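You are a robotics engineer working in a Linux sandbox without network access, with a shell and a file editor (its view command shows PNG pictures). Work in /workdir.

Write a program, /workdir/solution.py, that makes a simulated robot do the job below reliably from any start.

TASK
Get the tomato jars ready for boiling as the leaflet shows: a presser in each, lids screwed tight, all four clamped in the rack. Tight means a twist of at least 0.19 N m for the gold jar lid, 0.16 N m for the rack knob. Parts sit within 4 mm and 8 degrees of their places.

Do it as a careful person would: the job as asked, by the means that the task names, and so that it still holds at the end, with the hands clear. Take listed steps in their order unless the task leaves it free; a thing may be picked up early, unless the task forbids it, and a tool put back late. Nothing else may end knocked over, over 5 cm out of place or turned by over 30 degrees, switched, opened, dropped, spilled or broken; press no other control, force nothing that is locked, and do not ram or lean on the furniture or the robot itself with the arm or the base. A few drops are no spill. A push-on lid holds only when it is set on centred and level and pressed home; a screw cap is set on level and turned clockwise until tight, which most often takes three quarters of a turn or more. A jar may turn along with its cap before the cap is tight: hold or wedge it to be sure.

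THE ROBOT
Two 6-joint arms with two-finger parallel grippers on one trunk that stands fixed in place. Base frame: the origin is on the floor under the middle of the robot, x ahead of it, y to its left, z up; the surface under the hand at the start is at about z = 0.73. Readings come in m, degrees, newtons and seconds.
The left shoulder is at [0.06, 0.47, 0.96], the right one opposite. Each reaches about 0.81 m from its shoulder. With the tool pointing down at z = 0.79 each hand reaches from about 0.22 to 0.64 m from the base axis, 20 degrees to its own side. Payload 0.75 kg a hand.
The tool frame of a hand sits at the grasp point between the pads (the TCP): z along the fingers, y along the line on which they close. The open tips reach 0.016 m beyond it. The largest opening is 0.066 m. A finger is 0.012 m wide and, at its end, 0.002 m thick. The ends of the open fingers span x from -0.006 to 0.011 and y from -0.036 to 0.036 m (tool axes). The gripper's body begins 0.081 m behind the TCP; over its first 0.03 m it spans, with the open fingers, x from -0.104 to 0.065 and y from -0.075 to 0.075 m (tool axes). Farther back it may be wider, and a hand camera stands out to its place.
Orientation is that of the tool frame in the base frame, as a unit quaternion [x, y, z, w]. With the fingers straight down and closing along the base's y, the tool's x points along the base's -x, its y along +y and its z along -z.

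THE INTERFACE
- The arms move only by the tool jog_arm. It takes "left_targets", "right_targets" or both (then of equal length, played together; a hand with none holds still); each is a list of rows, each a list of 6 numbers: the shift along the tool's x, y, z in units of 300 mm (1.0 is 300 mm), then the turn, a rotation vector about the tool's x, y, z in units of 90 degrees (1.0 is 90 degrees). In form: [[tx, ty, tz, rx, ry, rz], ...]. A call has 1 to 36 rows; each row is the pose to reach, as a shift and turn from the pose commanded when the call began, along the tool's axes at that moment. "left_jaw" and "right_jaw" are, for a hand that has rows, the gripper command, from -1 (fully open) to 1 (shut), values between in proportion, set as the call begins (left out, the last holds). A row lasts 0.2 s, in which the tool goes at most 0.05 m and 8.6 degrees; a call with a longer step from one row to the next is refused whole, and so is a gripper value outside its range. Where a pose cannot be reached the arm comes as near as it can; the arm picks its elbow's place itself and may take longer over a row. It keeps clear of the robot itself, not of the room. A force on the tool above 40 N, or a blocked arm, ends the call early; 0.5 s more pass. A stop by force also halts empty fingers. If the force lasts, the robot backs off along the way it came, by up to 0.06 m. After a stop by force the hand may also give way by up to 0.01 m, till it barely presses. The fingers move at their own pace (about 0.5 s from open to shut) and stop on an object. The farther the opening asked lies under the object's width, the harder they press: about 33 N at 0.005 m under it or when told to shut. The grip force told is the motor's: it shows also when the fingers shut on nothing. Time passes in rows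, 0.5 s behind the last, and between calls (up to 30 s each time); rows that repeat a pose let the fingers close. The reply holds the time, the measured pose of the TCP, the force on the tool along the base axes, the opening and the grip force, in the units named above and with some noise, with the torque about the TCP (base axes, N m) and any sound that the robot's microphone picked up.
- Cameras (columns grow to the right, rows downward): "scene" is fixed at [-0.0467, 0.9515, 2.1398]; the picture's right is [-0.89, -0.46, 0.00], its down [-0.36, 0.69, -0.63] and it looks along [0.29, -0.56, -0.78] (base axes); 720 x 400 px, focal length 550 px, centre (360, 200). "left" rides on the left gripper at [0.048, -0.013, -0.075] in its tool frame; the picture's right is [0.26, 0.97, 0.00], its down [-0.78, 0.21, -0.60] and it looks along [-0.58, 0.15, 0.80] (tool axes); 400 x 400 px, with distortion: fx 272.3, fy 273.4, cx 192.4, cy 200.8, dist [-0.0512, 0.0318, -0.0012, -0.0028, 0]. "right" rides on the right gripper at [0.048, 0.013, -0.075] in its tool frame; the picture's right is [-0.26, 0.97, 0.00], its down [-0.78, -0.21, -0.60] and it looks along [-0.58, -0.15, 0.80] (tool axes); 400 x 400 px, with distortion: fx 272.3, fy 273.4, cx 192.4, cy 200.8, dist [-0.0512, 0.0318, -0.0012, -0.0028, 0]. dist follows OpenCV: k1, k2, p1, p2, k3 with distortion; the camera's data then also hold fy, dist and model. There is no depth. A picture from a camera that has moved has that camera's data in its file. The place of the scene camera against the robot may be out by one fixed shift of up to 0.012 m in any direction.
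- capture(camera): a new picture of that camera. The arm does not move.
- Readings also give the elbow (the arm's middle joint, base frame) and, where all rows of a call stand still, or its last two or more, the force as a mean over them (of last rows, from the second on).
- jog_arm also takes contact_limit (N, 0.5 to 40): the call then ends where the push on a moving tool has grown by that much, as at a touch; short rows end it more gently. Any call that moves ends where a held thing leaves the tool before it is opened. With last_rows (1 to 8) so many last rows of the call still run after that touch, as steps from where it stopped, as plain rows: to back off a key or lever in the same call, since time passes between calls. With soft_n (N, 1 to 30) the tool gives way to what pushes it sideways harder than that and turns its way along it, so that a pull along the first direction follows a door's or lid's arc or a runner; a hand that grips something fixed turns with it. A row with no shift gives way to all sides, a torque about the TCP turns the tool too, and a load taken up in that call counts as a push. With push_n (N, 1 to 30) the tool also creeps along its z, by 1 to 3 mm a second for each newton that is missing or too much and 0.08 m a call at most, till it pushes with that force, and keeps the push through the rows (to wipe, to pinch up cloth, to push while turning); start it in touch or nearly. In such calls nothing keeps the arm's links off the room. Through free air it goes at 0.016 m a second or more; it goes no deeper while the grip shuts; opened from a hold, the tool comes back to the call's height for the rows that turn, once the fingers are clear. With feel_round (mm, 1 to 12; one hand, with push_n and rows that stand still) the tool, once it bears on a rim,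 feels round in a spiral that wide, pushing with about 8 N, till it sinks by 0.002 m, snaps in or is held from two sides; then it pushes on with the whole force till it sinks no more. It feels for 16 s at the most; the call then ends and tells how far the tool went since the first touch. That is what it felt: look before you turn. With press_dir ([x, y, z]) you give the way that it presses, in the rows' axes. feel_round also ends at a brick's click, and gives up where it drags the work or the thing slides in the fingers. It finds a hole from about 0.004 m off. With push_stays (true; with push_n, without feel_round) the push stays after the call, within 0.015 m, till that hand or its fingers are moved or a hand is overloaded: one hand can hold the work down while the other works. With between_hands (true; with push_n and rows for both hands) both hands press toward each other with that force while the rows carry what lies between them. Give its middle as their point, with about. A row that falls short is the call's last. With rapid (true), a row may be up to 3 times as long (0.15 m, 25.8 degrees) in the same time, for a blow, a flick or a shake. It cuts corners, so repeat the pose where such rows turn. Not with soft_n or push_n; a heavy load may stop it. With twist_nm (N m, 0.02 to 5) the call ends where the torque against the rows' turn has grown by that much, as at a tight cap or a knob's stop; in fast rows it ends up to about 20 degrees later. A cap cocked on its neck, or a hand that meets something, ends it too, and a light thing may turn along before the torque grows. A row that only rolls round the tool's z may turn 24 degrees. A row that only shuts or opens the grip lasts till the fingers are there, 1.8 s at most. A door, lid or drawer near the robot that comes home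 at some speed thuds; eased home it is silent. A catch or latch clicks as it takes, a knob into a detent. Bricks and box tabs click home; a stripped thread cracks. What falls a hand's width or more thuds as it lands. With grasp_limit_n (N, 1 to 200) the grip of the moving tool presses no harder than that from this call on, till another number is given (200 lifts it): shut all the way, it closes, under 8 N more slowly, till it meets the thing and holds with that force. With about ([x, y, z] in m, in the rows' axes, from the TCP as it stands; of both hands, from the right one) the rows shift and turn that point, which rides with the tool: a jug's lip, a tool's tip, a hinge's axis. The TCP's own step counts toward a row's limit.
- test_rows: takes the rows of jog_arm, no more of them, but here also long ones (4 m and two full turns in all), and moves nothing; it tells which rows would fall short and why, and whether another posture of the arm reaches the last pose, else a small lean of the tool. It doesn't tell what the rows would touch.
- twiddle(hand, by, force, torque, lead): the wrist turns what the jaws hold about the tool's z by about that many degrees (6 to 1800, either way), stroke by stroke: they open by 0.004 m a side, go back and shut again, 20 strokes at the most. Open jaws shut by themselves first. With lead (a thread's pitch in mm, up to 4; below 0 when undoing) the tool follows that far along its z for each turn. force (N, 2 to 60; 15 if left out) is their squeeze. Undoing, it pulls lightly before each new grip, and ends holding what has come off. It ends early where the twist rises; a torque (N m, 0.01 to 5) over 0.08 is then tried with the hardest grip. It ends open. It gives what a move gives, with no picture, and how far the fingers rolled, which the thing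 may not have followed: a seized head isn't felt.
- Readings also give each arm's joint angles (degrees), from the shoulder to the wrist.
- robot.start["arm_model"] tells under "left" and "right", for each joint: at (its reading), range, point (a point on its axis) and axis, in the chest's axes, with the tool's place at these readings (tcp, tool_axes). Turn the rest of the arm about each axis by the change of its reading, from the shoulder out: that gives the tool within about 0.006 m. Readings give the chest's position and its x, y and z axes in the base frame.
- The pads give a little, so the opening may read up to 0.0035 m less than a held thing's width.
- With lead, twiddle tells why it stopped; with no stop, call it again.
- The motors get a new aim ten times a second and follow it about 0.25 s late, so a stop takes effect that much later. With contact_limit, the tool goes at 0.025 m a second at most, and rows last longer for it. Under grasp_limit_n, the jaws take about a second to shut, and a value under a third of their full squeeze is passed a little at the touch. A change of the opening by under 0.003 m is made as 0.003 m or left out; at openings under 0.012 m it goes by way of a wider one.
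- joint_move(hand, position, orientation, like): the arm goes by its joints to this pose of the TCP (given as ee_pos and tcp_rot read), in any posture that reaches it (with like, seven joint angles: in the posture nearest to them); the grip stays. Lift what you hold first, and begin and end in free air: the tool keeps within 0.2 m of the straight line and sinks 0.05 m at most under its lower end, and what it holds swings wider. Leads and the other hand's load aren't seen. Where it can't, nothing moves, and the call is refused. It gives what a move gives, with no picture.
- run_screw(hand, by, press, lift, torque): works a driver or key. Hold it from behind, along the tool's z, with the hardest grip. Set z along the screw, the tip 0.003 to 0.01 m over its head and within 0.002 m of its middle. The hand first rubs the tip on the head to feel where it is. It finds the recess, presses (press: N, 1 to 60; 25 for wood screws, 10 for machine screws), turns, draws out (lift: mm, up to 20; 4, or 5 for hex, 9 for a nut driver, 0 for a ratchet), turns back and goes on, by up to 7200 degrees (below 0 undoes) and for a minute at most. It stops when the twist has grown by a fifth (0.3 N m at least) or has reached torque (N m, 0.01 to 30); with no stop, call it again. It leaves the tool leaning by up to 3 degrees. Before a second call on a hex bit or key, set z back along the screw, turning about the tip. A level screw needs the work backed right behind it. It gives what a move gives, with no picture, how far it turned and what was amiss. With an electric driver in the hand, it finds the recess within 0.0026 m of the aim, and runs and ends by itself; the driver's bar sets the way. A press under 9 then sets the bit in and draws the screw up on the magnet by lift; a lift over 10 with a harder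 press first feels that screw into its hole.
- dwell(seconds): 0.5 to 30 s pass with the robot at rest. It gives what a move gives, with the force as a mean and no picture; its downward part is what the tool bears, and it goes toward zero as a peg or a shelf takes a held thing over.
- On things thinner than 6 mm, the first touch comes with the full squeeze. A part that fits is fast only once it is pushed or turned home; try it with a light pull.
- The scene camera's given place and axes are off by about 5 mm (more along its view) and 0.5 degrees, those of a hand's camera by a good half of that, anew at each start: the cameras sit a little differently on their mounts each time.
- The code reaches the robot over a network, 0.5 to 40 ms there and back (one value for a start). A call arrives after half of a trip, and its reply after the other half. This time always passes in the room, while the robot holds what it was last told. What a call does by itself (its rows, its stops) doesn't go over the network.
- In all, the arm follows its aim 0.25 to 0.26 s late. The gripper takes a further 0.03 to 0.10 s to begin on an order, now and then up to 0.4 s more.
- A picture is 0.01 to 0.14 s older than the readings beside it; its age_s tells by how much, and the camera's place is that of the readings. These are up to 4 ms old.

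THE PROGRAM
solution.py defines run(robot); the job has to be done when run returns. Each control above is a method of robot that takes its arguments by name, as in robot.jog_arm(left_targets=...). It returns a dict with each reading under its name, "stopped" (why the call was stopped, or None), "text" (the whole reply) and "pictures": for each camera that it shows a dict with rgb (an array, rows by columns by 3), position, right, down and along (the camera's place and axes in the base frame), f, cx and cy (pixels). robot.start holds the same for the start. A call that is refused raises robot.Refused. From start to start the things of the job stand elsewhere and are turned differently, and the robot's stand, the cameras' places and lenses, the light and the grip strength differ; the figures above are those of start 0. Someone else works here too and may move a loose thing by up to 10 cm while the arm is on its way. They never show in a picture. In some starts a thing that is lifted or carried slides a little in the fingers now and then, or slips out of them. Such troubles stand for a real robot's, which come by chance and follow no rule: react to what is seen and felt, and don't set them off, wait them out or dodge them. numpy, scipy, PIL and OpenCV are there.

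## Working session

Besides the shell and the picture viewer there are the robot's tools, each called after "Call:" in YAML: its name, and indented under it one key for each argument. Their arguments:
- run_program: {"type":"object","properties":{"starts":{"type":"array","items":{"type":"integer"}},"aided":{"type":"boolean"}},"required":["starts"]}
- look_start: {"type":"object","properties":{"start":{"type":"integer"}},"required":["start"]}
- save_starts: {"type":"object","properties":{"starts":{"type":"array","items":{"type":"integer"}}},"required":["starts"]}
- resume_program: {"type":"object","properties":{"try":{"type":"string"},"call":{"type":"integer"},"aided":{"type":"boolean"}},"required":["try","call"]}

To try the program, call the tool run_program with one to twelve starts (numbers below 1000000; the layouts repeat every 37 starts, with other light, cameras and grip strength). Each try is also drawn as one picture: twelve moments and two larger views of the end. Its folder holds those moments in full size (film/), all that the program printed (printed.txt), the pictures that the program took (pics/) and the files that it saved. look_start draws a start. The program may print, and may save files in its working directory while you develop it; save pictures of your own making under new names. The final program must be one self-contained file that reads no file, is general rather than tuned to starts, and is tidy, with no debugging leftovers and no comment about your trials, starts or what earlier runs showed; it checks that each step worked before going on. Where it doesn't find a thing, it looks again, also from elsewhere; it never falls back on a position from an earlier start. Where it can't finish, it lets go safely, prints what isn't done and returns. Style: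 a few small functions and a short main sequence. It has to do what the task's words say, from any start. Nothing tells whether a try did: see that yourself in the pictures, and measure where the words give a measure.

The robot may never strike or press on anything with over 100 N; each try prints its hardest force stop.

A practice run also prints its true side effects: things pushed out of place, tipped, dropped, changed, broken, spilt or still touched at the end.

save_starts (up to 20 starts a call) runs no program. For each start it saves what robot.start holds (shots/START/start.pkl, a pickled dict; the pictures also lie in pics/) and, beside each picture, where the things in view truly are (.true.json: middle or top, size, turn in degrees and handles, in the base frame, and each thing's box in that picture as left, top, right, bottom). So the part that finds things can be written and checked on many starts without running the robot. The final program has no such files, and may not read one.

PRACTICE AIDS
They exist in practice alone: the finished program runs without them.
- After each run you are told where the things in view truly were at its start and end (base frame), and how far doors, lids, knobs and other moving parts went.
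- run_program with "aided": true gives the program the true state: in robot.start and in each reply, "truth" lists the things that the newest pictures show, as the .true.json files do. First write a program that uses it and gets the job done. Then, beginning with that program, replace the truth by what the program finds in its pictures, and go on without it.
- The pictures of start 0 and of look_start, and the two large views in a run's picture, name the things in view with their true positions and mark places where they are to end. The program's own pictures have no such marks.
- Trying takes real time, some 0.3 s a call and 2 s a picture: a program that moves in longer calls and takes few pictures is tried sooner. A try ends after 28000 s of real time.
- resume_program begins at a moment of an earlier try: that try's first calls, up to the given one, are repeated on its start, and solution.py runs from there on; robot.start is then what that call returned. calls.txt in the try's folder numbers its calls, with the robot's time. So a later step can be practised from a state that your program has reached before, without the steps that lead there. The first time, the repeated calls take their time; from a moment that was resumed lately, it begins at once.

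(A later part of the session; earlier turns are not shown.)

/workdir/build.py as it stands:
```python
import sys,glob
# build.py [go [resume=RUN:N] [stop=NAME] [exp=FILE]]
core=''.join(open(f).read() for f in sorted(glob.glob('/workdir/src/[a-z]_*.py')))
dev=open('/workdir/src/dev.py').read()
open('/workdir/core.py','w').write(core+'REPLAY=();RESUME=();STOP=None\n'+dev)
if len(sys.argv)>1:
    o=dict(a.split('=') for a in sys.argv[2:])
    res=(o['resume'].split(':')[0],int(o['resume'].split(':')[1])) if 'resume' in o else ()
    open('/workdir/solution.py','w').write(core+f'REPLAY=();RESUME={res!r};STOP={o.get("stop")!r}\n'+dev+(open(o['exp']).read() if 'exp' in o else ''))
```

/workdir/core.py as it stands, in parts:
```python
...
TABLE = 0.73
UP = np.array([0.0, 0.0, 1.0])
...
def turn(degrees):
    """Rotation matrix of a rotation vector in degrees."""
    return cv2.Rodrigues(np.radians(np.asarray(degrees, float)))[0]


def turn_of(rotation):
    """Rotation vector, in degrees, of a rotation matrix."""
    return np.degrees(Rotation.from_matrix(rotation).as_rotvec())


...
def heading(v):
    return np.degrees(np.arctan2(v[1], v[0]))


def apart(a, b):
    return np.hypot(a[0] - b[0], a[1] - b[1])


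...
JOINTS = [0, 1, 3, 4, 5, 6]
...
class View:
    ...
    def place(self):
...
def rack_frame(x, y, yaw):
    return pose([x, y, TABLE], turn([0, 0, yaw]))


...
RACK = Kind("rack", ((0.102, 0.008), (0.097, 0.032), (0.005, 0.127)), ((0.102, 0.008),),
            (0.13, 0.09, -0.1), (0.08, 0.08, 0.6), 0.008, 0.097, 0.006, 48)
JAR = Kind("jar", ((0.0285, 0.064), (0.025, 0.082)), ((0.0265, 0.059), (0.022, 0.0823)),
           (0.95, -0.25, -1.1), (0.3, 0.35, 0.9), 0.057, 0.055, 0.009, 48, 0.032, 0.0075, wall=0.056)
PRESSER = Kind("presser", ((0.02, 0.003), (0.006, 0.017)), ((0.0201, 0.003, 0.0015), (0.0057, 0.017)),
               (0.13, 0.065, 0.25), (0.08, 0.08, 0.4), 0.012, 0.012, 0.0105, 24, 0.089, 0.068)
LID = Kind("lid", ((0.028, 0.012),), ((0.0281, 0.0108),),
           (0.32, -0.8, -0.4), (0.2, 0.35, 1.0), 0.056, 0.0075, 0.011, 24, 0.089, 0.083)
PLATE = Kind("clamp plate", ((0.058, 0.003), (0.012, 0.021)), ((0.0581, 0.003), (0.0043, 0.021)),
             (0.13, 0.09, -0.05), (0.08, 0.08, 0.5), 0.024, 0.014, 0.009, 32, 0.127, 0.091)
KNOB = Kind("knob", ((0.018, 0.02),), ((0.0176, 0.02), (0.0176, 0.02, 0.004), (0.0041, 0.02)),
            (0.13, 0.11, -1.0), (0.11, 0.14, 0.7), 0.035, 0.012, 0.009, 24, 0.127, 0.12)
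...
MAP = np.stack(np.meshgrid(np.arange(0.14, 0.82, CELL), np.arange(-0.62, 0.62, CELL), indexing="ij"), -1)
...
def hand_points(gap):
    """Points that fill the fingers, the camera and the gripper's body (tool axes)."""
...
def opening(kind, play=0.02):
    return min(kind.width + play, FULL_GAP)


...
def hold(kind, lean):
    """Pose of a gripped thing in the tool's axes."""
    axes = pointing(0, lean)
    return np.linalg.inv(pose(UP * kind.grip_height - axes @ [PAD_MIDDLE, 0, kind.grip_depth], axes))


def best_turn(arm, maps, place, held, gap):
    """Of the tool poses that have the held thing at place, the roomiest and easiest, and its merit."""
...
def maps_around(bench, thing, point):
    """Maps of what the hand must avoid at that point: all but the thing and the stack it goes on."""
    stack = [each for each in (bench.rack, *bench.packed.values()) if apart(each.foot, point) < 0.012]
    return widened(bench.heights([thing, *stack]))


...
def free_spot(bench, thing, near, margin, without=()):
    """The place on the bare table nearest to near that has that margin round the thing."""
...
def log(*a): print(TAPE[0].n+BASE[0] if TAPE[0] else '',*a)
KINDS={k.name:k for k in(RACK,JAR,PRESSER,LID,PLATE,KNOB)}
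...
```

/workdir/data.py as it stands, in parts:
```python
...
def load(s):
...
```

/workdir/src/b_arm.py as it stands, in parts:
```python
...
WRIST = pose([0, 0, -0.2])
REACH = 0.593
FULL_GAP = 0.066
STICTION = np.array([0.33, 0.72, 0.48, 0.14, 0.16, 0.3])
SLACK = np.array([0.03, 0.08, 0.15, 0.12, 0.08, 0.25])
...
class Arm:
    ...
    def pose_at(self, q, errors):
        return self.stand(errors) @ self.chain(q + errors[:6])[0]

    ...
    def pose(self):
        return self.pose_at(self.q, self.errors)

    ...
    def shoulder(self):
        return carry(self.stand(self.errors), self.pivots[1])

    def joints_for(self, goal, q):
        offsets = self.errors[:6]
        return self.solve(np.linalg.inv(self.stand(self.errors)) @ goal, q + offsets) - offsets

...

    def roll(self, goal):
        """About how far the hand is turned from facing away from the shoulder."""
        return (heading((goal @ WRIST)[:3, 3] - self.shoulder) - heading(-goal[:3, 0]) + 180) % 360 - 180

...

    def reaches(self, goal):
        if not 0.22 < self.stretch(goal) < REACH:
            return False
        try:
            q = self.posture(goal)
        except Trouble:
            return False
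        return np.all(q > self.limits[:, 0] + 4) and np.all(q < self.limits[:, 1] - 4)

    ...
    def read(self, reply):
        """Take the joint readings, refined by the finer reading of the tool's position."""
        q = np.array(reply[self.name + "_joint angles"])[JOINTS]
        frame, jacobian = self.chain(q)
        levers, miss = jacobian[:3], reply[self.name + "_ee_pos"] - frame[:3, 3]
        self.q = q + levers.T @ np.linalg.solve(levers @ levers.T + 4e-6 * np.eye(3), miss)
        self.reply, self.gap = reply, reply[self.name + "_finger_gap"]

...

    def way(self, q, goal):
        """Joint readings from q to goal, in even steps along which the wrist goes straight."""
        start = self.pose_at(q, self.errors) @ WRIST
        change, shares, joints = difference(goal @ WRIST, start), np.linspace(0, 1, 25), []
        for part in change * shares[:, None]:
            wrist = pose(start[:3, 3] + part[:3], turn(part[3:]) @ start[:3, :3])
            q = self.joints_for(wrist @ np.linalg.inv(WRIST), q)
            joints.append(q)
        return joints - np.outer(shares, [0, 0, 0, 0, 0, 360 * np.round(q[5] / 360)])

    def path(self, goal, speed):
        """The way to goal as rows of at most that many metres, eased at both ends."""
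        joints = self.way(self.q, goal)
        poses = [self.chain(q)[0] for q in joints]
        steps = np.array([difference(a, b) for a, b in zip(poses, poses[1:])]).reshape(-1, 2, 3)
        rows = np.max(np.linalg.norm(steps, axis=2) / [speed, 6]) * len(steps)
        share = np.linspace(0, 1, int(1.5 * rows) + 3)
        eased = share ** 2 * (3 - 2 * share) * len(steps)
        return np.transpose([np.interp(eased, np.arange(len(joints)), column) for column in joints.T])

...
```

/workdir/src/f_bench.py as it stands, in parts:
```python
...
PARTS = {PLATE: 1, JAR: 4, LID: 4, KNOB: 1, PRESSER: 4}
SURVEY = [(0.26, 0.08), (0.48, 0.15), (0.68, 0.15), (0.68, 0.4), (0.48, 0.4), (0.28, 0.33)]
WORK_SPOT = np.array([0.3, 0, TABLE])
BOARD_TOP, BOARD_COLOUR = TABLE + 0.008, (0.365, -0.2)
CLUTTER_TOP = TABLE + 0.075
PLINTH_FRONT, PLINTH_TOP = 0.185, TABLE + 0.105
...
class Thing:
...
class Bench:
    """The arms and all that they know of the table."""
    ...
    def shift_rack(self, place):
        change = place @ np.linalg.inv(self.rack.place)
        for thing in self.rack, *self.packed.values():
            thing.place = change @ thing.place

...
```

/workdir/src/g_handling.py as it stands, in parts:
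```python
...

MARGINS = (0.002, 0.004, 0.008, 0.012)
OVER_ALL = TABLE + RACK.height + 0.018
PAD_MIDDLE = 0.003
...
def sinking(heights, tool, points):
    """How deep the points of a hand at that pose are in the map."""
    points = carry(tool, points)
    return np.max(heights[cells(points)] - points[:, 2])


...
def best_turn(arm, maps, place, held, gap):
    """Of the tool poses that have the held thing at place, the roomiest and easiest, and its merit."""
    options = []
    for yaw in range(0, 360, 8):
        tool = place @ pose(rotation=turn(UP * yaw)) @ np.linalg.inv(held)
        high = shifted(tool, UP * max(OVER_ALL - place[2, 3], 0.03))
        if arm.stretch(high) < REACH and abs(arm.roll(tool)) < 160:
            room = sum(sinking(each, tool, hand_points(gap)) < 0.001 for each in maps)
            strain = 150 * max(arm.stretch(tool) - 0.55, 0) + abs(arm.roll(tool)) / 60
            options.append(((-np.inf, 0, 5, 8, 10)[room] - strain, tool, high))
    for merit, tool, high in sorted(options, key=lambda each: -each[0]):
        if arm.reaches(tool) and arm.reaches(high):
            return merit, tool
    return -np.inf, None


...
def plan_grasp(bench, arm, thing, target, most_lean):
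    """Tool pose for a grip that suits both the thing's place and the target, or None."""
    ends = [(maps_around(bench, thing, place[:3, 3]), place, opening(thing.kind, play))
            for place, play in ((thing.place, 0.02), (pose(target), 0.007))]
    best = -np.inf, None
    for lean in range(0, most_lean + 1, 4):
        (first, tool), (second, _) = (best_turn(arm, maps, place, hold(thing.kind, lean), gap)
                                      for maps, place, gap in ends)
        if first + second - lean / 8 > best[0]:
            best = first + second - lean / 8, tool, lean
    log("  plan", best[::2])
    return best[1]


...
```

```bash
cd /workdir && python - <<'E'
p='src/b_arm.py';s=open(p).read()
s=s.replace('''        return np.all(q > self.limits[:, 0] + 4) and np.all(q < self.limits[:, 1] - 4)''','''        return q[4] > LEAST_BEND and abs(q[3]) < 90 and np.all((q > self.limits[:, 0] + 4) & (q < self.limits[:, 1] - 4))''')
s=s.replace("REACH = 0.593\n","REACH = 0.593\nLEAST_BEND = 18\n")
open(p,'w').write(s)
p='src/f_bench.py';s=open(p).read()
s=s.replace("SURVEY = [(0.26, 0.08),","SURVEY = [(0.23, 0.04),")
open(p,'w').write(s)
E
python build.py; cat > plan.py <<'E'
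from dv import *
import json,sys,types
core.log=lambda *a:None
KN={'small tomato jar':JAR,'jar presser':PRESSER,'gold jar lid':LID,'clamp plate':PLATE,'rack knob':KNOB}
def bench_for(s,yaw=0,spot=(0.3,0)):
    st=pickle.load(open(f'shots/{s}/start.pkl','rb'));b=Bench(types.SimpleNamespace(start=st))
    T=json.load(open(f'shots/{s}/pics/000_scene.true.json'))['things']
    g=np.full(MAP.shape[:2],TABLE,np.float32)
    for t in T:
        if t['name'] in KN: b.loose.append(Thing(KN[t['name']],pose([*t['centre'][:2],t['foot_top_z'][0]])))
        if t['name']=='boiling rack': b.rack=Thing(RACK,rack_frame(*t['centre'][:2],(t['yaw']+45)%90-45))
        if t['name']=='tomato jar board':
            c=t['centre'];g[(np.abs(MAP-c[:2])<[0.14,0.13]).all(2)]=BOARD_TOP
            g[(MAP[...,1]>c[1]+0.145)&(MAP[...,0]>c[0]-0.04)]=CLUTTER_TOP
            g[(MAP[...,0]>c[0]+0.17)&(np.abs(MAP[...,1]-c[1]+0.27)<0.21)]=CLUTTER_TOP
    g[MAP[...,0]<PLINTH_FRONT]=PLINTH_TOP;b.ground=g
    sp=free_spot(b,b.rack,np.r_[spot,TABLE],0.005,b.loose)
    b.shift_rack(rack_frame(*sp[:2],heading(b.rack.place[:3,0])+yaw))
    return b
def merit(b,arm,th,target,leans):
    ends=[(maps_around(b,th,p[:3,3]),p,opening(th.kind,play)) for p,play in((th.place,0.02),(pose(target),0.007))]
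    R=[]
    for lean in leans:
        (m1,t1),(m2,t2)=(best_turn(arm,m,p,hold(th.kind,lean),g) for m,p,g in ends)
        R.append((m1+m2-abs(lean)/8,lean,m1,m2))
    return max(R)
if __name__=='__main__':
    yaw=float(sys.argv[1]);neg=int(sys.argv[2]);kinds=[KINDS[k] for k in sys.argv[3].split(',')]
    for s in range(0,27,int(sys.argv[4])):
        b=bench_for(s,yaw);o=[]
        for kind in(JAR,PRESSER,LID,PLATE,KNOB):
            for cup in (range(4) if PARTS[kind]==4 else [None]):
                ts=[t for t in b.loose if t.kind is kind]
                if not ts: continue
                th=min(ts,key=lambda t:min(apart(a.shoulder,t.foot) for a in b.arms));arm=min(b.arms,key=lambda a:apart(a.shoulder,th.foot))
                seat=b.seat(kind,cup)
                if kind in kinds:
                    m=merit(b,arm,th,seat,range(-24 if neg else 0,kind.lean+1,4));o.append('%s%d(%.0f,%.0f)'%(kind.name[0],m[1],m[2],m[3]) if m[0]>-99 else kind.name[0]+'XXX')
                th.place=pose(seat);b.loose.remove(th);b.packed[kind,cup]=th
        print(s,*o)
E
(python plan.py 0 0 jar 3 > o1.txt; python plan.py 25 0 jar 3 > o3.txt) & (python plan.py 0 1 jar 3 > o2.txt;python plan.py 0 0 "presser,lid,clamp plate,knob" 3 > o4.txt); wait; tail -n 9 o1.txt o2.txt o3.txt o4.txt
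```

```text
==> o1.txt <==
0 j44(9,3) j0(10,9) j8(10,9) j32(10,9)
3 j48(9,5) j0(10,9) j0(10,9) j4(10,10)
6 j48(9,2) j16(10,9) j12(10,10) j16(9,9)
9 j48(9,5) j4(10,10) j0(9,9) j4(9,10)
12 j48(9,5) j4(10,10) j20(10,10) j28(10,9)
15 j40(9,4) j0(9,9) j0(10,9) j20(10,9)
18 j40(9,4) j12(10,9) j24(10,10) j28(10,9)
21 j48(9,5) j4(10,10) j12(10,10) j24(10,9)
24 j48(9,5) j4(10,10) j0(10,9) j12(10,9)

==> o2.txt <==
0 j-12(9,7) j0(10,9) j8(10,9) j32(10,9)
3 j-12(9,7) j0(10,9) j0(10,9) j4(10,10)
6 j-16(10,7) j16(10,9) j12(10,10) j16(9,9)
9 j-12(10,7) j4(10,10) j0(9,9) j4(9,10)
12 j-12(10,7) j4(10,10) j20(10,10) j28(10,9)
15 j-12(10,7) j0(9,9) j0(10,9) j20(10,9)
18 j-12(10,7) j12(10,9) j24(10,10) j28(10,9)
21 j-12(10,7) j4(10,10) j12(10,10) j24(10,9)
24 j-12(10,7) j4(10,10) j0(10,9) j12(10,9)

==> o3.txt <==
0 j28(9,8) j4(10,6) j8(10,10) j28(8,4)
3 j28(9,8) j4(10,6) j0(10,10) j4(10,9)
6 j36(9,9) j12(10,-1) j12(10,10) j16(9,9)
9 j28(10,9) j4(10,6) j0(9,10) j4(9,9)
12 j28(10,9) j4(10,6) j20(10,10) j28(10,-1)
15 j4(10,8) j4(9,6) j0(10,10) j16(8,9)
18 j4(10,5) j16(10,7) j24(10,10) j28(10,-1)
21 j28(10,9) j4(10,6) j12(10,10) j28(10,-1)
24 j28(10,9) j4(10,6) j0(10,10) j12(10,9)

==> o4.txt <==
0 p12(9,10) p4(10,10) p4(9,10) p0(10,10) l8(8,10) l0(10,10) l12(10,10) l4(10,10) c8(10,10) k0(10,10)
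3 pXXX p4(10,10) p0(10,10) p20(10,10) l0(10,10) l0(10,10) l12(10,10) l4(10,10) c16(10,10) k0(10,10)
6 p20(9,10) p8(10,10) p0(10,10) pXXX l0(10,10) l0(9,10) l8(10,10) l0(10,10) c4(10,10) k0(10,10)
9 p12(9,10) p4(10,10) p0(10,10) p16(-1,10) l0(10,10) l4(10,10) l16(10,10) c32(10,10) k0(10,10)
12 p12(9,10) p4(10,10) p0(10,10) p0(10,10) l0(10,10) l0(10,10) l12(10,9) l4(10,10) c16(10,10) k0(10,10)
15 p12(9,10) p4(10,10) p0(10,10) p8(10,10) l0(10,9) l0(10,10) l16(10,10) l4(10,10) c8(10,10) k0(10,10)
18 p12(9,10) p4(10,10) p0(10,10) p8(9,10) l0(10,10) l0(10,10) l12(10,9) l4(10,10) c4(10,10) k0(10,10)
21 p12(9,10) p4(10,10) p0(10,10) p0(10,10) l0(10,10) l0(10,10) l12(10,9) l4(10,10) c12(10,10) k0(10,10)
24 p12(9,10) p4(10,10) p0(10,10) p0(10,10) l0(10,10) l0(10,10) l12(10,9) l4(10,10) c16(10,10) k0(10,10)
```

```bash
cd /workdir && python - <<'E'
p='src/b_arm.py';s=open(p).read()
a=s.index("    def roll(self, goal):");b=s.index("    def reaches(self, goal):")
s=s[:a]+'''    def bearing(self, goal):
        return heading((goal @ WRIST)[:3, 3] - self.shoulder)

    def roll(self, goal):
        """About how far the hand is turned from facing away from the shoulder."""
        return (self.bearing(goal) - heading(-goal[:3, 0]) + 180) % 360 - 180

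    def posture(self, goal):
        guess = [self.mirror * self.bearing(goal), 10, 90, 0, 70, self.mirror * self.roll(goal)]
        return self.joints_for(goal, np.array(guess))

'''+s[b:]
a=s.index("    def way(self, q, goal):");b=s.index("    def path(self, goal, speed):")
s=s[:a]+'''    def way(self, q, goal):
        """Joint readings from q to goal. The wrist goes straight and the hand swings about the
        vertical, unless the wrist would have to straighten for that."""
        start, joints = self.pose_at(q, self.errors), [q]
        swing = UP * (self.bearing(goal) - self.roll(goal) - self.bearing(start) + self.roll(start))
        tilt = turn_of(turn(-swing) @ goal[:3, :3] @ start[:3, :3].T)
        first, last = (start @ WRIST)[:3, 3], (goal @ WRIST)[:3, 3]
        for share in np.linspace(0, 1, 25)[1:]:
            wrist = pose(first + share * (last - first), turn(share * swing) @ turn(share * tilt) @ start[:3, :3])
            joints.append(self.joints_for(wrist @ np.linalg.inv(WRIST), joints[-1]))
            if joints[-1][4] < LEAST_BEND / 2:
                log("  by joints")
                return np.linspace(q, self.posture(goal), 25)
        dip = min(start[2, 3], goal[2, 3]) - min(self.pose_at(j, self.errors)[2, 3] for j in joints)
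        if dip > 0.01: log("  dip", round(dip * 1000), round(min(start[2, 3], goal[2, 3]) * 1000))
        return np.array(joints)

'''+s[b:]
open(p,'w').write(s)
p='src/g_handling.py';s=open(p).read()
s=s.replace("for lean in range(0, most_lean + 1, 4):","for lean in range(-20, most_lean + 1, 4):")
s=s.replace("""        if first + second - lean / 8 > best[0]:
            best = first + second - lean / 8, tool, lean
    log("  plan", best[::2])""","""        if first + second - abs(lean) / 8 > best[0]:
            best = first + second - abs(lean) / 8, tool, lean
    log("  plan", np.array(best[::2]))""")
open(p,'w').write(s)
E
python build.py; cat > t41.py <<'E'
from plan import *
for s,idx in((3,0),(6,3),(9,3)):
    b=bench_for(s);arm=b.arms[0]
    th=sorted([t for t in b.loose if t.kind is PRESSER],key=lambda t:apart(arm.shoulder,t.foot))[idx]
    print(s,th.foot,[(t.kind.name[0],round(apart(t.foot,th.foot),3)) for t in b.loose if apart(t.foot,th.foot)<0.1])
    b.loose=[t for t in b.loose if t.kind is not JAR]
    m=maps_around(b,th,th.foot)
    print([(l,round(float(best_turn(arm,m,th.place,hold(PRESSER,l),0.032)[0]),1)) for l in range(-20,33,4)])
E
python t41.py
```

```text
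3 [0.37 0.33 0.73] [('p', np.float64(0.0))]
[(-20, -inf), (-16, -inf), (-12, -inf), (-8, -inf), (-4, -0.4), (0, -0.4), (4, -inf), (8, -inf), (12, -inf), (16, -inf), (20, -inf), (24, -inf), (28, -inf), (32, -inf)]
6 [0.37 0.07 0.73] [('p', np.float64(0.0)), ('p', np.float64(0.097))]
[(-20, -inf), (-16, -inf), (-12, -inf), (-8, -inf), (-4, -inf), (0, -inf), (4, -inf), (8, -inf), (12, -inf), (16, -inf), (20, -inf), (24, -inf), (28, -inf), (32, -inf)]
9 [0.37 0.28 0.73] [('p', np.float64(0.0)), ('p', np.float64(0.066))]
[(-20, -0.4), (-16, -0.5), (-12, -inf), (-8, -inf), (-4, -inf), (0, -inf), (4, -inf), (8, -inf), (12, -inf), (16, -0.6), (20, -inf), (24, -inf), (28, -inf), (32, -0.9)]
```

```bash
cd /workdir && python - <<'E'
p='src/g_handling.py';s=open(p).read()
s=s.replace("MARGINS = (0.002, 0.004, 0.008, 0.012)\n","MARGINS, MARGIN_MERITS = (0.002, 0.004, 0.008, 0.012), np.array([5, 5, 3, 2])\n")
s=s.replace("""            room = sum(sinking(each, tool, hand_points(gap)) < 0.001 for each in maps)
""","""            depths = np.array([sinking(each, tool, hand_points(gap)) for each in maps])
""")
s=s.replace("""            options.append(((-np.inf, 0, 5, 8, 10)[room] - strain, tool, high))
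""","""            if depths[0] < 0.004:
                options.append((MARGIN_MERITS @ (depths < 0.001) - strain, tool, high))
""")
open(p,'w').write(s)
E
ls runs/026_start0; python build.py go resume=026_start0:252 stop="tightening lid 4"
```

```text
calls.txt
film
film.png
log.pkl
pics
printed.txt
solution.py
state_128.pkl
state_193.pkl
state_220.pkl
state_252.pkl
state_37.pkl
state_62.pkl
```

Call:
resume_program:
  try: "026_start0"
  call: 252
  aided: true

```text
start 0: the program ran to its end; ended at 2060 s after 804 calls; force stops 8, the hardest at 43 N; side effects: none; picture: runs/027_start0/film.png
truly, at the start (base frame, m): boiling rack middle [0.456, -0.041, 0.794], turned -93.0 degrees; small tomato jar middle [0.481, 0.145, 0.779], turned -45.0 degrees; jar presser middle [0.402, 0.113, 0.746], turned -90.0 degrees; small tomato jar middle [0.591, 0.274, 0.779], turned 78.0 degrees; jar presser middle [0.309, 0.285, 0.738], turned 3.0 degrees; small tomato jar middle [0.634, 0.146, 0.779], turned 171.0 degrees; jar presser middle [0.386, 0.323, 0.746], turned -42.0 degrees; small tomato jar middle [0.488, 0.314, 0.779], turned -77.0 degrees; jar presser middle [0.275, 0.18, 0.738], turned -7.0 degrees; clamp plate middle [0.595, -0.251, 0.748], turned -92.0 degrees; gold jar lid middle [0.403, -0.304, 0.744], turned 41.0 degrees; gold jar lid middle [0.252, -0.263, 0.736], turned 178.0 degrees; gold jar lid middle [0.56, -0.375, 0.744], turned 90.0 degrees; gold jar lid middle [0.489, -0.306, 0.744], turned -92.0 degrees; rack knob middle [0.468, -0.21, 0.748], turned -93.0 degrees; tomato jar board middle [0.515, 0.215, 0.734], turned -90.0 degrees
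truly, at the end (base frame, m): boiling rack middle [0.321, -0.003, 0.794], turned -94.0 degrees; small tomato jar middle [0.37, 0.042, 0.778], turned 85.0 degrees; jar presser middle [0.277, 0.044, 0.807], turned -69.0 degrees; small tomato jar middle [0.273, -0.046, 0.778], turned 43.0 degrees; small tomato jar middle [0.278, 0.045, 0.778], turned 132.0 degrees; small tomato jar middle [0.363, -0.053, 0.778], turned 149.0 degrees; jar presser middle [0.371, 0.041, 0.807], turned 81.0 degrees; clamp plate middle [0.595, -0.251, 0.748], turned -92.0 degrees; gold jar lid middle [0.273, -0.046, 0.815], turned 41.0 degrees; gold jar lid middle [0.363, -0.053, 0.815], turned 65.0 degrees; gold jar lid middle [0.278, 0.045, 0.819], turned 161.0 degrees; gold jar lid middle [0.37, 0.042, 0.815], turned 46.0 degrees; rack knob middle [0.468, -0.21, 0.748], turned -93.0 degrees; jar lid board middle [0.514, -0.302, 0.734], turned -92.0 degrees; tomato jar board middle [0.515, 0.215, 0.734], turned -90.0 degrees
id [365.31 -53.18 812.69] 0.4 0.95
621   friction 0.132
622   watch [ 0.52  1.58 -0.18] 0.7
640   tight [0.27 0.24 0.32 0.37 0.36 0.3  0.27 0.27 0.35 0.29 0.47 0.46] [365.37 -54.16 837.4 ]
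650 rack [322.66  -4.32] 0.49
650   fit lid [365.34 -55.02 810.24] 2.7 0.87
650 done tightening lid 1 205s
650 == tighten_lid [1]
650   fit lid [273.83 -48.15 813.22] 0.2 0.89
659   friction 0.18
660   watch [ 0.46  1.5  -0.15] 0.74
Trouble: the right arm pressed too hard
694 rack [322.99  -3.66] 0.77
694 survey [('c', 596, -252), ('k', 470, -212)]
694 == tighten_lid [1]
698 rack [322.49  -4.19] 0.48
698   fit lid [273.64 -47.52 813.55] 0.5 0.91
707   friction 0.168
708   watch [ 0.83  1.5  -0.29] 0.75
Trouble: the right arm pressed too hard
747 rack [322.88  -3.76] 0.77
747 survey [('c', 596, -252), ('k', 470, -212)]
747 == tighten_lid [1]
751 rack [322.86  -4.26] 0.47
751   fit lid [274.1  -47.88 813.07] 0.2 0.9
760   friction 0.175
761   watch [ 0.56  1.68 -0.07] 0.75
Trouble: the right arm was stopped while it turned
821 rack [322.98  -3.74] 0.78
821 survey [('c', 596, -252), ('k', 470, -212)]
821 == tighten_lid [1]
825 rack [322.48  -4.49] 0.48
825   fit lid [272.56 -48.69 809.68] 0.3 0.89
834   friction 0.162
835   watch [ 0.39  1.79 -0.24] 0.73
848   tight [0.45 0.5  0.45 0.61] [277.27 -48.92 837.46]
857 rack [322.5   -4.56] 0.49
857   fit lid [274.59 -48.3  809.68] 0.5 0.89
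857 done tightening lid 2 412s
857 == tighten_lid [2]
862 rack [322.97  -3.67] 0.49
862   fit lid [371.77  38.3  814.44] 0.6 0.95
872   friction 0.082
873   watch [-0.9  -1.14  0.16] 0.7
Trouble: the left arm pressed too hard
920 rack [323.    -3.87] 0.78
920 survey [('c', 596, -252), ('k', 470, -212)]
920 == tighten_lid [2]
925 rack [322.7   -3.63] 0.49
925   fit lid [371.72  38.02 811.08] 0.3 0.94
934   friction 0.092
935   watch [-0.38 -1.34  0.2 ] 0.71
Trouble: the left arm was stopped while it turned
979 rack [323.01  -3.78] 0.78
979 survey [('c', 596, -252), ('k', 470, -212)]
979 == tighten_lid [2]
984 rack [322.74  -3.49] 0.51
984   fit lid [370.68  40.08 810.41] 0.5 0.95
993   friction 0.092
994   watch [-0.2  -1.42  0.13] 0.7
Trouble: the left arm was stopped while it turned
1029 rack [322.9  -3.9] 0.77
1029 survey [('c', 596, -252), ('k', 470, -212)]
1029 == tighten_lid [2]
1034 rack [322.7   -3.67] 0.5
1034   fit lid [371.13  40.52 810.42] 0.4 0.96
1044   friction 0.092
1045   watch [-0.46 -1.5   0.21] 0.7
Trouble: the left arm was stopped while it turned
Not done: tightening lid 3
```

```bash
cd /workdir && head -n 150 runs/027_start0/printed.txt | cut -c1-170 | grep -v "rack \[" 
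```

```text
252 == pack ['presser', 0]
252   fit jar [365.58 -52.02 736.9 ] 0.7 0.75
256   fit presser [312.92 284.01 730.48] 0.3 0.9
256   plan [26.69 16.  ]
259   fit presser [312.62 284.4  730.44] 0.0 0.0
Trouble: a presser is no longer where it was
287 survey [('c', 596, -252), ('l', 562, -377), ('l', 404, -306), ('l', 491, -308), ('l', 253, -266), ('k', 470, -212), ('p', 277, 179), ('p', 292, 227), ('p', 404, 111),
287 == pack ['presser', 0]
292   fit jar [365.64 -52.03 736.93] 0.7 0.77
296   fit presser [292.65 227.16 730.93] 0.4 0.91
296   plan [26.73 16.  ]
299   fit presser [292.87 226.83 729.9 ] 0.3 0.85
307   gripped 10.4 [3.27 0.14 9.72]
311   held [ 0.1   0.09 -0.34 -0.31 -2.6  -0.  ] 0.91
312   watch [-0.52 -1.17 -0.12] 0.76
313   over [-0.2  -0.11 25.83]
315   down [ 1.29 -1.68  1.48] [-1.2, 1.9, 6.0]
321   fit presser [366.99 -53.02 799.58] 0.7 0.86
321 done presser 1 120s
321 == pack ['presser', 1]
321   fit jar [274.2  -44.49 737.32] 1.2 0.78
325   fit presser [390.37 321.57 738.4 ] 0.8 0.93
325   plan [29.44  4.  ]
328   fit presser [390.17 321.8  738.18] 0.7 0.96
332   gripped 10.4 [ 2.94 -0.17 11.66]
337   held [ 0.02  0.15  0.1  -0.19  0.14  0.  ] 0.94
338   watch [-0.68 -1.53 -0.11] 0.79
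345   over [-1.09  0.32 25.71]
347   down [-0.09 -2.19  1.38] [0.4, -3.6, 8.0]
353   fit presser [274.01 -45.5  799.69] 0.1 0.94
353 done presser 2 54s
353 == pack ['presser', 2]
353   fit jar [371.19  37.96 736.71] 0.8 0.78
357   fit presser [278.1  179.68 731.52] 0.6 0.9
357   plan [29.89  0.  ]
364   fit presser [278.3  179.63 730.47] 0.5 0.96
371   gripped 10.6 [ 2.83 -0.11 10.83]
374   held [-0.16  0.19  0.62 -0.36 -0.2   0.  ] 0.95
375   watch [-0.46 -1.33 -0.35] 0.75
382   over [-0.89 -0.23 23.81]
384   down [-0.09 -0.71  1.13] [1.8, -3.2, 8.5]
390   fit presser [370.86  37.36 799.84] 0.5 0.92
390 done presser 3 52s
390 == pack ['presser', 3]
390   fit jar [280.34  45.11 736.9 ] 0.6 0.83
394   fit presser [404.74 111.31 738.41] 0.4 0.93
394   plan [29.41  0.  ]
396   fit presser [404.92 111.34 738.11] 0.3 0.96
404   gripped 10.6 [ 4.07 -0.03  9.25]
407   held [ 0.27  0.15  0.11 -0.47 -0.21  0.  ] 0.95
408   watch [-0.43 -1.26 -0.12] 0.73
412   over [ 0.31 -0.47 23.61]
414   down [ 1.07 -1.7   1.34] [0.6, -0.5, 9.2]
420   fit presser [280.91  43.06 799.53] 0.5 0.94
420 done presser 4 47s
420 == pack ['lid', 0]
425   fit jar [364.14 -55.5  736.47] 2.6 0.7
425   dip 11 890
435   fit lid [ 253.88 -265.27  731.35] 2.6 0.86
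435   plan [27.  4.]
440   fit lid [ 254.76 -264.94  731.64] 0.3 0.95
450   gripped 55.4 [ 3.75 -0.02  9.48]
454   held [ 0.02  0.1  -0.2  -0.07  0.42  0.  ] 0.95
455   watch [ 0.7   1.34 -0.13] 0.77
462   over [-1.13 -0.82  9.48]
463   down [0.62 1.6  1.16] [1.1, 2.2, 5.9]
469   fit lid [365.47 -53.13 813.76] 0.2 0.95
469 done lid 1 75s
469 == pack ['lid', 1]
469   fit jar [275.18 -48.19 736.77] 0.2 0.8
473   fit lid [ 405.12 -305.56  738.54] 1.2 0.93
473   plan [29.96  0.  ]
475   fit lid [ 405.17 -306.04  738.83] 0.2 0.97
478   gripped 54.8 [ 3.62  0.02 10.25]
481   held [-1.46 -0.72  1.55  0.52  0.09  0.  ] 0.95
482   watch [ 0.6   1.26 -0.17] 0.78
488   over [-0.12 -0.15 10.  ]
489   down [-0.1   0.84 -0.42] [-0.3, 1.1, 5.5]
495   fit lid [273.76 -48.26 813.64] 0.3 0.9
495 done lid 2 46s
495 == pack ['lid', 2]
495   fit jar [370.85  35.87 736.83] 1.0 0.7
499   fit lid [ 491.27 -307.98  738.27] 0.9 0.94
499   plan [27.89 16.  ]
502   fit lid [ 491.09 -308.68  738.58] 0.6 0.89
506   gripped 55.2 [ 3.36 -0.01 11.73]
512   held [-0.67 -0.08 -0.84  0.04  0.18  0.  ] 0.99
513   watch [ 0.74  1.5  -0.23] 0.77
514   over [-0.32  0.07 11.28]
515   down [0.02 1.25 0.69] [1.6, 2.6, 7.0]
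521   fit lid [371.22  37.71 813.52] 0.7 0.96
521 done lid 3 47s
521 == pack ['lid', 3]
521   fit jar [279.72  42.13 736.92] 0.8 0.76
525   fit lid [ 562.56 -377.27  738.27] 0.9 0.93
525   plan [29.23  4.  ]
527   fit lid [ 562.01 -377.41  738.31] 0.5 0.92
531   gripped 54.8 [ 1.67 -0.01 12.57]
536   held [ 2.1  -0.01 -1.07  0.1   1.07  0.  ] 0.99
537   watch [ 0.69  1.74 -0.42] 0.7
544   over [-0.27 -1.31  9.88]
545   down [-0.32 -1.02  0.4 ] [-0.1, 2.8, 6.2]
551   fit lid [279.15  42.59 813.9 ] 0.7 0.95
551 done lid 4 59s
551 == tighten_lid [0]
551   fit lid [365.43 -52.85 813.23] 0.5 0.95
560   friction 0.155
561   watch [ 1.    1.27 -0.19] 0.7
Trouble: the right arm was stopped while it turned
608 survey [('c', 596, -252), ('k', 470, -212)]
608 == tighten_lid [0]
612   fit lid [365.31 -53.18 812.69] 0.4 0.95
621   friction 0.132
622   watch [ 0.52  1.58 -0.18] 0.7
640   tight [0.27 0.24 0.32 0.37 0.36 0.3  0.27 0.27 0.35 0.29 0.47 0.46] [365.37 -54.16 837.4 ]
650   fit lid [365.34 -55.02 810.24] 2.7 0.87
650 done tightening lid 1 205s
650 == tighten_lid [1]
650   fit lid [273.83 -48.15 813.22] 0.2 0.89
659   friction 0.18
660   watch [ 0.46  1.5  -0.15] 0.74
Trouble: the right arm pressed too hard
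694 survey [('c', 596, -252), ('k', 470, -212)]
694 == tighten_lid [1]
698   fit lid [273.64 -47.52 813.55] 0.5 0.91
707   friction 0.168
708   watch [ 0.83  1.5  -0.29] 0.75
Trouble: the right arm pressed too hard
747 survey [('c', 596, -252), ('k', 470, -212)]
747 == tighten_lid [1]
751   fit lid [274.1  -47.88 813.07] 0.2 0.9
760   friction 0.175
```

```bash
cd /workdir && cat > lg.py <<'E'
from core import *
import sys
log=pickle.load(open(f'runs/{sys.argv[1]}/log.pkl','rb'));base=int(sys.argv[4]) if len(sys.argv)>4 else 0
for i in range(int(sys.argv[2])-base,min(int(sys.argv[3])+1-base,len(log))):
    n,kw,r=log[i]
    if n=='capture': print(i+base,n,kw['camera']);continue
    h='left' if 'left_targets' in kw or kw.get('hand')=='left' else 'right'
    extra=[l[:70] for l in r['text'].split('\n') if not l.startswith(('left_','right_','right joints','left joints','chest','time'))]
    f=lambda v,k,d=0:' '.join(f'{x*k:.{d}f}' for x in v)
    print(i+base,h[0],len(kw.get(h+'_targets',[])),*[f'{k[-6:]}={v:.2f}' for k,v in kw.items() if 'targets' not in k and not isinstance(v,(list,str))],'|',f(r[h+'_ee_pos'],1000,1),'|',f(np.array(r[h+'_joint angles'])[JOINTS],1),'|',round(r[h+'_finger_gap']*1000,1),'|',f(r[h+'_ft_force'],1),'|',r[h+'_torque'][2],*extra)
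E
python lg.py 027_start0 623 668 252
```

```text
623 r 6 | 362.8 -55.3 847.4 | 52 39 72 4 70 -162 | 43.8 | -2 -2 2 | -0.16 stops so far: 1, the hardest at 40 N
624 r 4 | 363.8 -54.6 847.5 | 52 39 72 4 69 -162 | 43.8 | 1 2 2 | -0.08 stops so far: 1, the hardest at 40 N
625 r 6 | 364.2 -54.3 842.3 | 52 39 73 4 68 -162 | 43.8 | -2 -2 4 | -0.04 stops so far: 1, the hardest at 40 N
626 r 6 | 364.6 -54.2 841.9 | 52 40 72 4 68 -162 | 43.8 | 3 4 35 | -0.04 stops so far: 1, the hardest at 40 N
627 r 6 | 364.7 -54.7 841.7 | 52 40 72 4 68 -136 | 43.8 | -0 -0 33 | 0.27 stops so far: 1, the hardest at 40 N
628 r 6 | 364.6 -54.7 841.6 | 52 40 72 4 68 -136 | 43.8 | -0 1 35 | 0.32 stops so far: 1, the hardest at 40 N
629 r 6 | 364.4 -55.1 841.4 | 52 40 72 4 68 -109 | 43.8 | 4 5 36 | 0.24 stops so far: 1, the hardest at 40 N
630 r 6 | 363.9 -55.4 841.2 | 52 40 73 4 68 -82 | 43.8 | 2 1 36 | 0.32 stops so far: 1, the hardest at 40 N
631 r 6 | 363.6 -55.4 840.9 | 52 40 73 4 68 -55 | 43.8 | -2 -2 34 | 0.37 stops so far: 1, the hardest at 40 N
632 r 6 | 363.6 -55.1 840.6 | 52 40 73 4 68 -28 | 43.8 | 1 2 35 | 0.36 stops so far: 1, the hardest at 40 N
633 r 6 | 363.4 -54.9 840.3 | 52 40 73 4 68 -1 | 43.8 | -2 -3 34 | 0.3 stops so far: 1, the hardest at 40 N
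634 r 6 | 363.2 -54.8 839.9 | 52 40 73 4 68 26 | 43.8 | -3 -4 33 | 0.27 stops so far: 1, the hardest at 40 N
635 r 6 | 363.2 -54.8 839.9 | 52 40 73 4 68 26 | 43.8 | -2 -2 35 | 0.17 stops so far: 1, the hardest at 40 N
636 r 6 | 363.2 -54.6 839.6 | 52 40 73 4 68 53 | 43.8 | -1 -1 35 | 0.27 stops so far: 1, the hardest at 40 N
637 r 6 | 363.2 -54.5 839.4 | 52 40 73 4 68 80 | 43.8 | -4 -5 34 | 0.35 stops so far: 1, the hardest at 40 N
638 r 6 | 363.4 -54.3 839.2 | 52 40 73 4 68 107 | 43.8 | 3 5 35 | 0.29 stops so far: 1, the hardest at 40 N
639 r 6 | 363.5 -55.2 838.9 | 52 40 73 4 68 134 | 43.8 | -1 -2 34 | 0.47 stops so far: 1, the hardest at 40 N
640 r 4 | 364.0 -55.6 838.9 | 52 40 73 4 68 143 | 43.8 | -3 -4 34 | 0.46 stops so far: 1, the hardest at 40 N
641 r 6 | 363.8 -55.7 839.2 | 52 40 73 4 68 143 | 43.8 | -3 -6 4 | 0.15 stops so far: 1, the hardest at 40 N
642 r 6 | 363.9 -55.8 839.3 | 52 40 73 4 68 143 | 43.8 | 0 -0 2 | 0.11 stops so far: 1, the hardest at 40 N
643 r 6 | 364.9 -54.8 839.4 | 52 40 72 4 68 144 | 43.8 | 5 7 -1 | 0.08 stops so far: 1, the hardest at 40 N
644 r 3 | 364.8 -54.2 850.5 | 52 39 71 4 70 143 | 43.8 | 1 4 -5 | -0.11 stops so far: 1, the hardest at 40 N
645 r 6 | 364.1 -54.1 890.4 | 52 37 68 4 76 143 | 43.8 | -1 -1 -6 | -0.06 stops so far: 1, the hardest at 40 N
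646 r 36 ht_jaw=-1.00 | 350.4 -66.9 893.4 | 52 27 84 6 61 -14 | 65.8 | 8 10 -2 | -0.15 stops so far: 1, the hardest at 40 N
647 r 14 ht_jaw=-1.00 | 326.8 -65.1 896.0 | 52 25 87 12 61 -50 | 65.8 | 6 8 -2 | -0.12 stops so far: 1, the hardest at 40 N
648 capture right
649 r 20 ht_jaw=-1.00 | 297.9 -16.0 906.8 | 59 38 63 8 83 30 | 65.8 | -7 -14 -0 | 0.13 stops so far: 1, the hardest at 40 N
650 capture right
651 r 36 | 283.6 -41.1 889.5 | 61 30 80 3 70 -124 | 65.8 | 8 14 -0 | -0.1 stops so far: 1, the hardest at 40 N
652 r 15 | 272.1 -48.5 887.2 | 62 28 84 4 69 -161 | 65.8 | 6 11 -2 | -0.14 stops so far: 1, the hardest at 40 N
653 r 4 ht_jaw=-0.33 | 271.3 -50.3 862.8 | 62 30 86 5 65 -162 | 43.8 | -0 3 5 | -0.04 stops so far: 1, the hardest at 40 N
654 r 3 | 271.3 -50.7 861.1 | 62 30 86 5 65 -170 | 43.8 | -0 2 3 | -0.15 stops so far: 1, the hardest at 40 N
655 r 3 | 271.4 -50.4 860.9 | 62 30 86 5 65 -169 | 43.8 | 1 3 3 | 0.16 stops so far: 1, the hardest at 40 N
656 r 3 | 271.5 -50.1 860.3 | 62 30 86 5 65 -167 | 43.8 | 1 4 2 | 0.22 stops so far: 1, the hardest at 40 N
657 r 3 | 271.2 -51.3 858.5 | 62 30 86 4 65 -165 | 43.8 | 1 1 2 | 0.19 stops so far: 1, the hardest at 40 N
658 r 3 | 270.9 -51.6 858.5 | 62 30 86 4 65 -163 | 43.8 | -1 -3 2 | 0.19 stops so far: 1, the hardest at 40 N
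659 r 3 | 271.0 -52.4 858.2 | 62 30 86 4 65 -161 | 43.8 | -1 -4 3 | 0.12 stops so far: 1, the hardest at 40 N
660 capture left
661 r 6 | 272.2 -49.8 847.7 | 62 31 86 4 63 -162 | 43.8 | 1 1 4 | -0.1 stops so far: 1, the hardest at 40 N
662 r 6 | 272.8 -48.7 843.1 | 62 32 86 4 62 -162 | 43.8 | 2 4 7 | -0.1 stops so far: 1, the hardest at 40 N
663 r 6 | 273.1 -48.7 842.8 | 62 32 86 4 62 -162 | 43.8 | 2 2 30 | 0.03 stops so far: 1, the hardest at 40 N
664 r 6 | 272.9 -48.6 843.1 | 62 32 86 4 62 -162 | 43.8 | -0 -3 3 | -0.07 stops so far: 2, the hardest at 41 N stopped in row 4 (right hand): the force on the tool passed its limit 
665 l 3 ft_jaw=-1.00 | 299.3 268.5 988.7 | 25 -14 122 27 64 -74 | 66.0 | 5 -2 2 | 0.0 stops so far: 2, the hardest at 41 N
666 r 3 ht_jaw=-0.57 | 273.3 -48.8 843.1 | 62 32 86 4 62 -162 | 51.6 | -0 -0 1 | -0.09 stops so far: 2, the hardest at 41 N
667 r 6 | 273.1 -49.3 891.0 | 62 28 83 4 70 -162 | 51.8 | -0 -2 -5 | -0.05 stops so far: 2, the hardest at 41 N
668 r 3 | 272.9 -49.2 892.1 | 62 28 83 4 70 -162 | 51.8 | -1 -3 -5 | -0.09 stops so far: 2, the hardest at 41 N
```

```bash
cd /workdir && ls runs/027_start0 runs | head -60 | tr '\n' ' '; echo; cat > t42.py <<'E'
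from core import *
import sys
log=pickle.load(open(f'runs/{sys.argv[1]}/log.pkl','rb'));base=int(sys.argv[2]);last=None
for i,(n,k,r) in enumerate(log):
    if r.get('pictures') and i+base>int(sys.argv[3]):
        T=r['truth'];L=[t for t in T if t['name']=='gold jar lid'];J=[t for t in T if 'jar' in t['name'] and 'small' in t['name']]
        if len(L)==4==len(J):
            key=lambda t:(t['centre'][1]>0,t['centre'][0]<0.32)
            o=[(round(l['centre'][2]*1000),l['yaw'],j['yaw'],(j['yaw']-l['yaw'])%360) for l,j in zip(sorted(L,key=key),sorted(J,key=key))]
            if o!=last: print(i+base,o);last=o
print(L[0])
E
python t42.py 027_start0 252 545; grep -n "stroke\|tight \[" runs/027_start0/printed.txt | cut -c1-200
```

```text
runs: 003_start0 004_start0 004_start10 004_start3 005_start0 005_start3 005_start7 005_start9 006_start7 007_start0 008_start0 009_start0 010_start0 011_start0 012_start0 013_start0 014_start0 015_start0 016_start0 017_start0 018_start0 019_start0 020_start0 021_start0 022_start0 023_start0 024_start1 024_start12 024_start17 024_start23 024_start3 024_start5 024_start6 024_start8 025_start0 026_start0 027_start0  runs/027_start0: calls.txt film film.png log.pkl pics printed.txt solution.py state_321.pkl state_353.pkl state_390.pkl state_420.pkl state_469.pkl state_495.pkl state_521.pkl state_551.pkl state_650.pkl state_857.pkl 
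549 [(819, 73.0, 171.0, 98.0), (819, 81.0, 94.0, 13.0), (819, -60.0, -11.0, 49.0), (819, 161.0, 132.0, 331.0)]
585 [(818, 11.0, 172.0, 161.0), (819, 81.0, 94.0, 13.0), (819, -60.0, -11.0, 49.0), (819, 161.0, 132.0, 331.0)]
648 [(815, 65.0, 150.0, 85.0), (819, 81.0, 94.0, 13.0), (819, -60.0, -11.0, 49.0), (819, 161.0, 132.0, 331.0)]
724 [(815, 65.0, 150.0, 85.0), (818, 55.0, 94.0, 39.0), (819, -60.0, -11.0, 49.0), (819, 161.0, 132.0, 331.0)]
798 [(815, 65.0, 150.0, 85.0), (815, 92.0, 89.0, 357.0), (819, -60.0, -11.0, 49.0), (819, 161.0, 132.0, 331.0)]
855 [(815, 65.0, 150.0, 85.0), (815, 41.0, 43.0, 2.0), (819, -60.0, -11.0, 49.0), (819, 161.0, 132.0, 331.0)]
897 [(815, 65.0, 150.0, 85.0), (815, 41.0, 43.0, 2.0), (816, 30.0, -12.0, 318.0), (819, 161.0, 132.0, 331.0)]
956 [(815, 65.0, 149.0, 84.0), (815, 41.0, 43.0, 2.0), (815, 150.0, -173.0, 37.0), (819, 161.0, 132.0, 331.0)]
1006 [(815, 65.0, 149.0, 84.0), (815, 41.0, 43.0, 2.0), (815, 49.0, 87.0, 38.0), (819, 161.0, 132.0, 331.0)]
{'name': 'gold jar lid', 'centre': [0.273, -0.046, 0.815], 'size': [0.056, 0.056, 0.012], 'yaw': 41.0, 'tilt': 0, 'foot_top_z': [0.809, 0.821]}
128:640   tight [0.27 0.24 0.32 0.37 0.36 0.3  0.27 0.27 0.35 0.29 0.47 0.46] [365.37 -54.16 837.4 ]
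160:848   tight [0.45 0.5  0.45 0.61] [277.27 -48.92 837.46]
```

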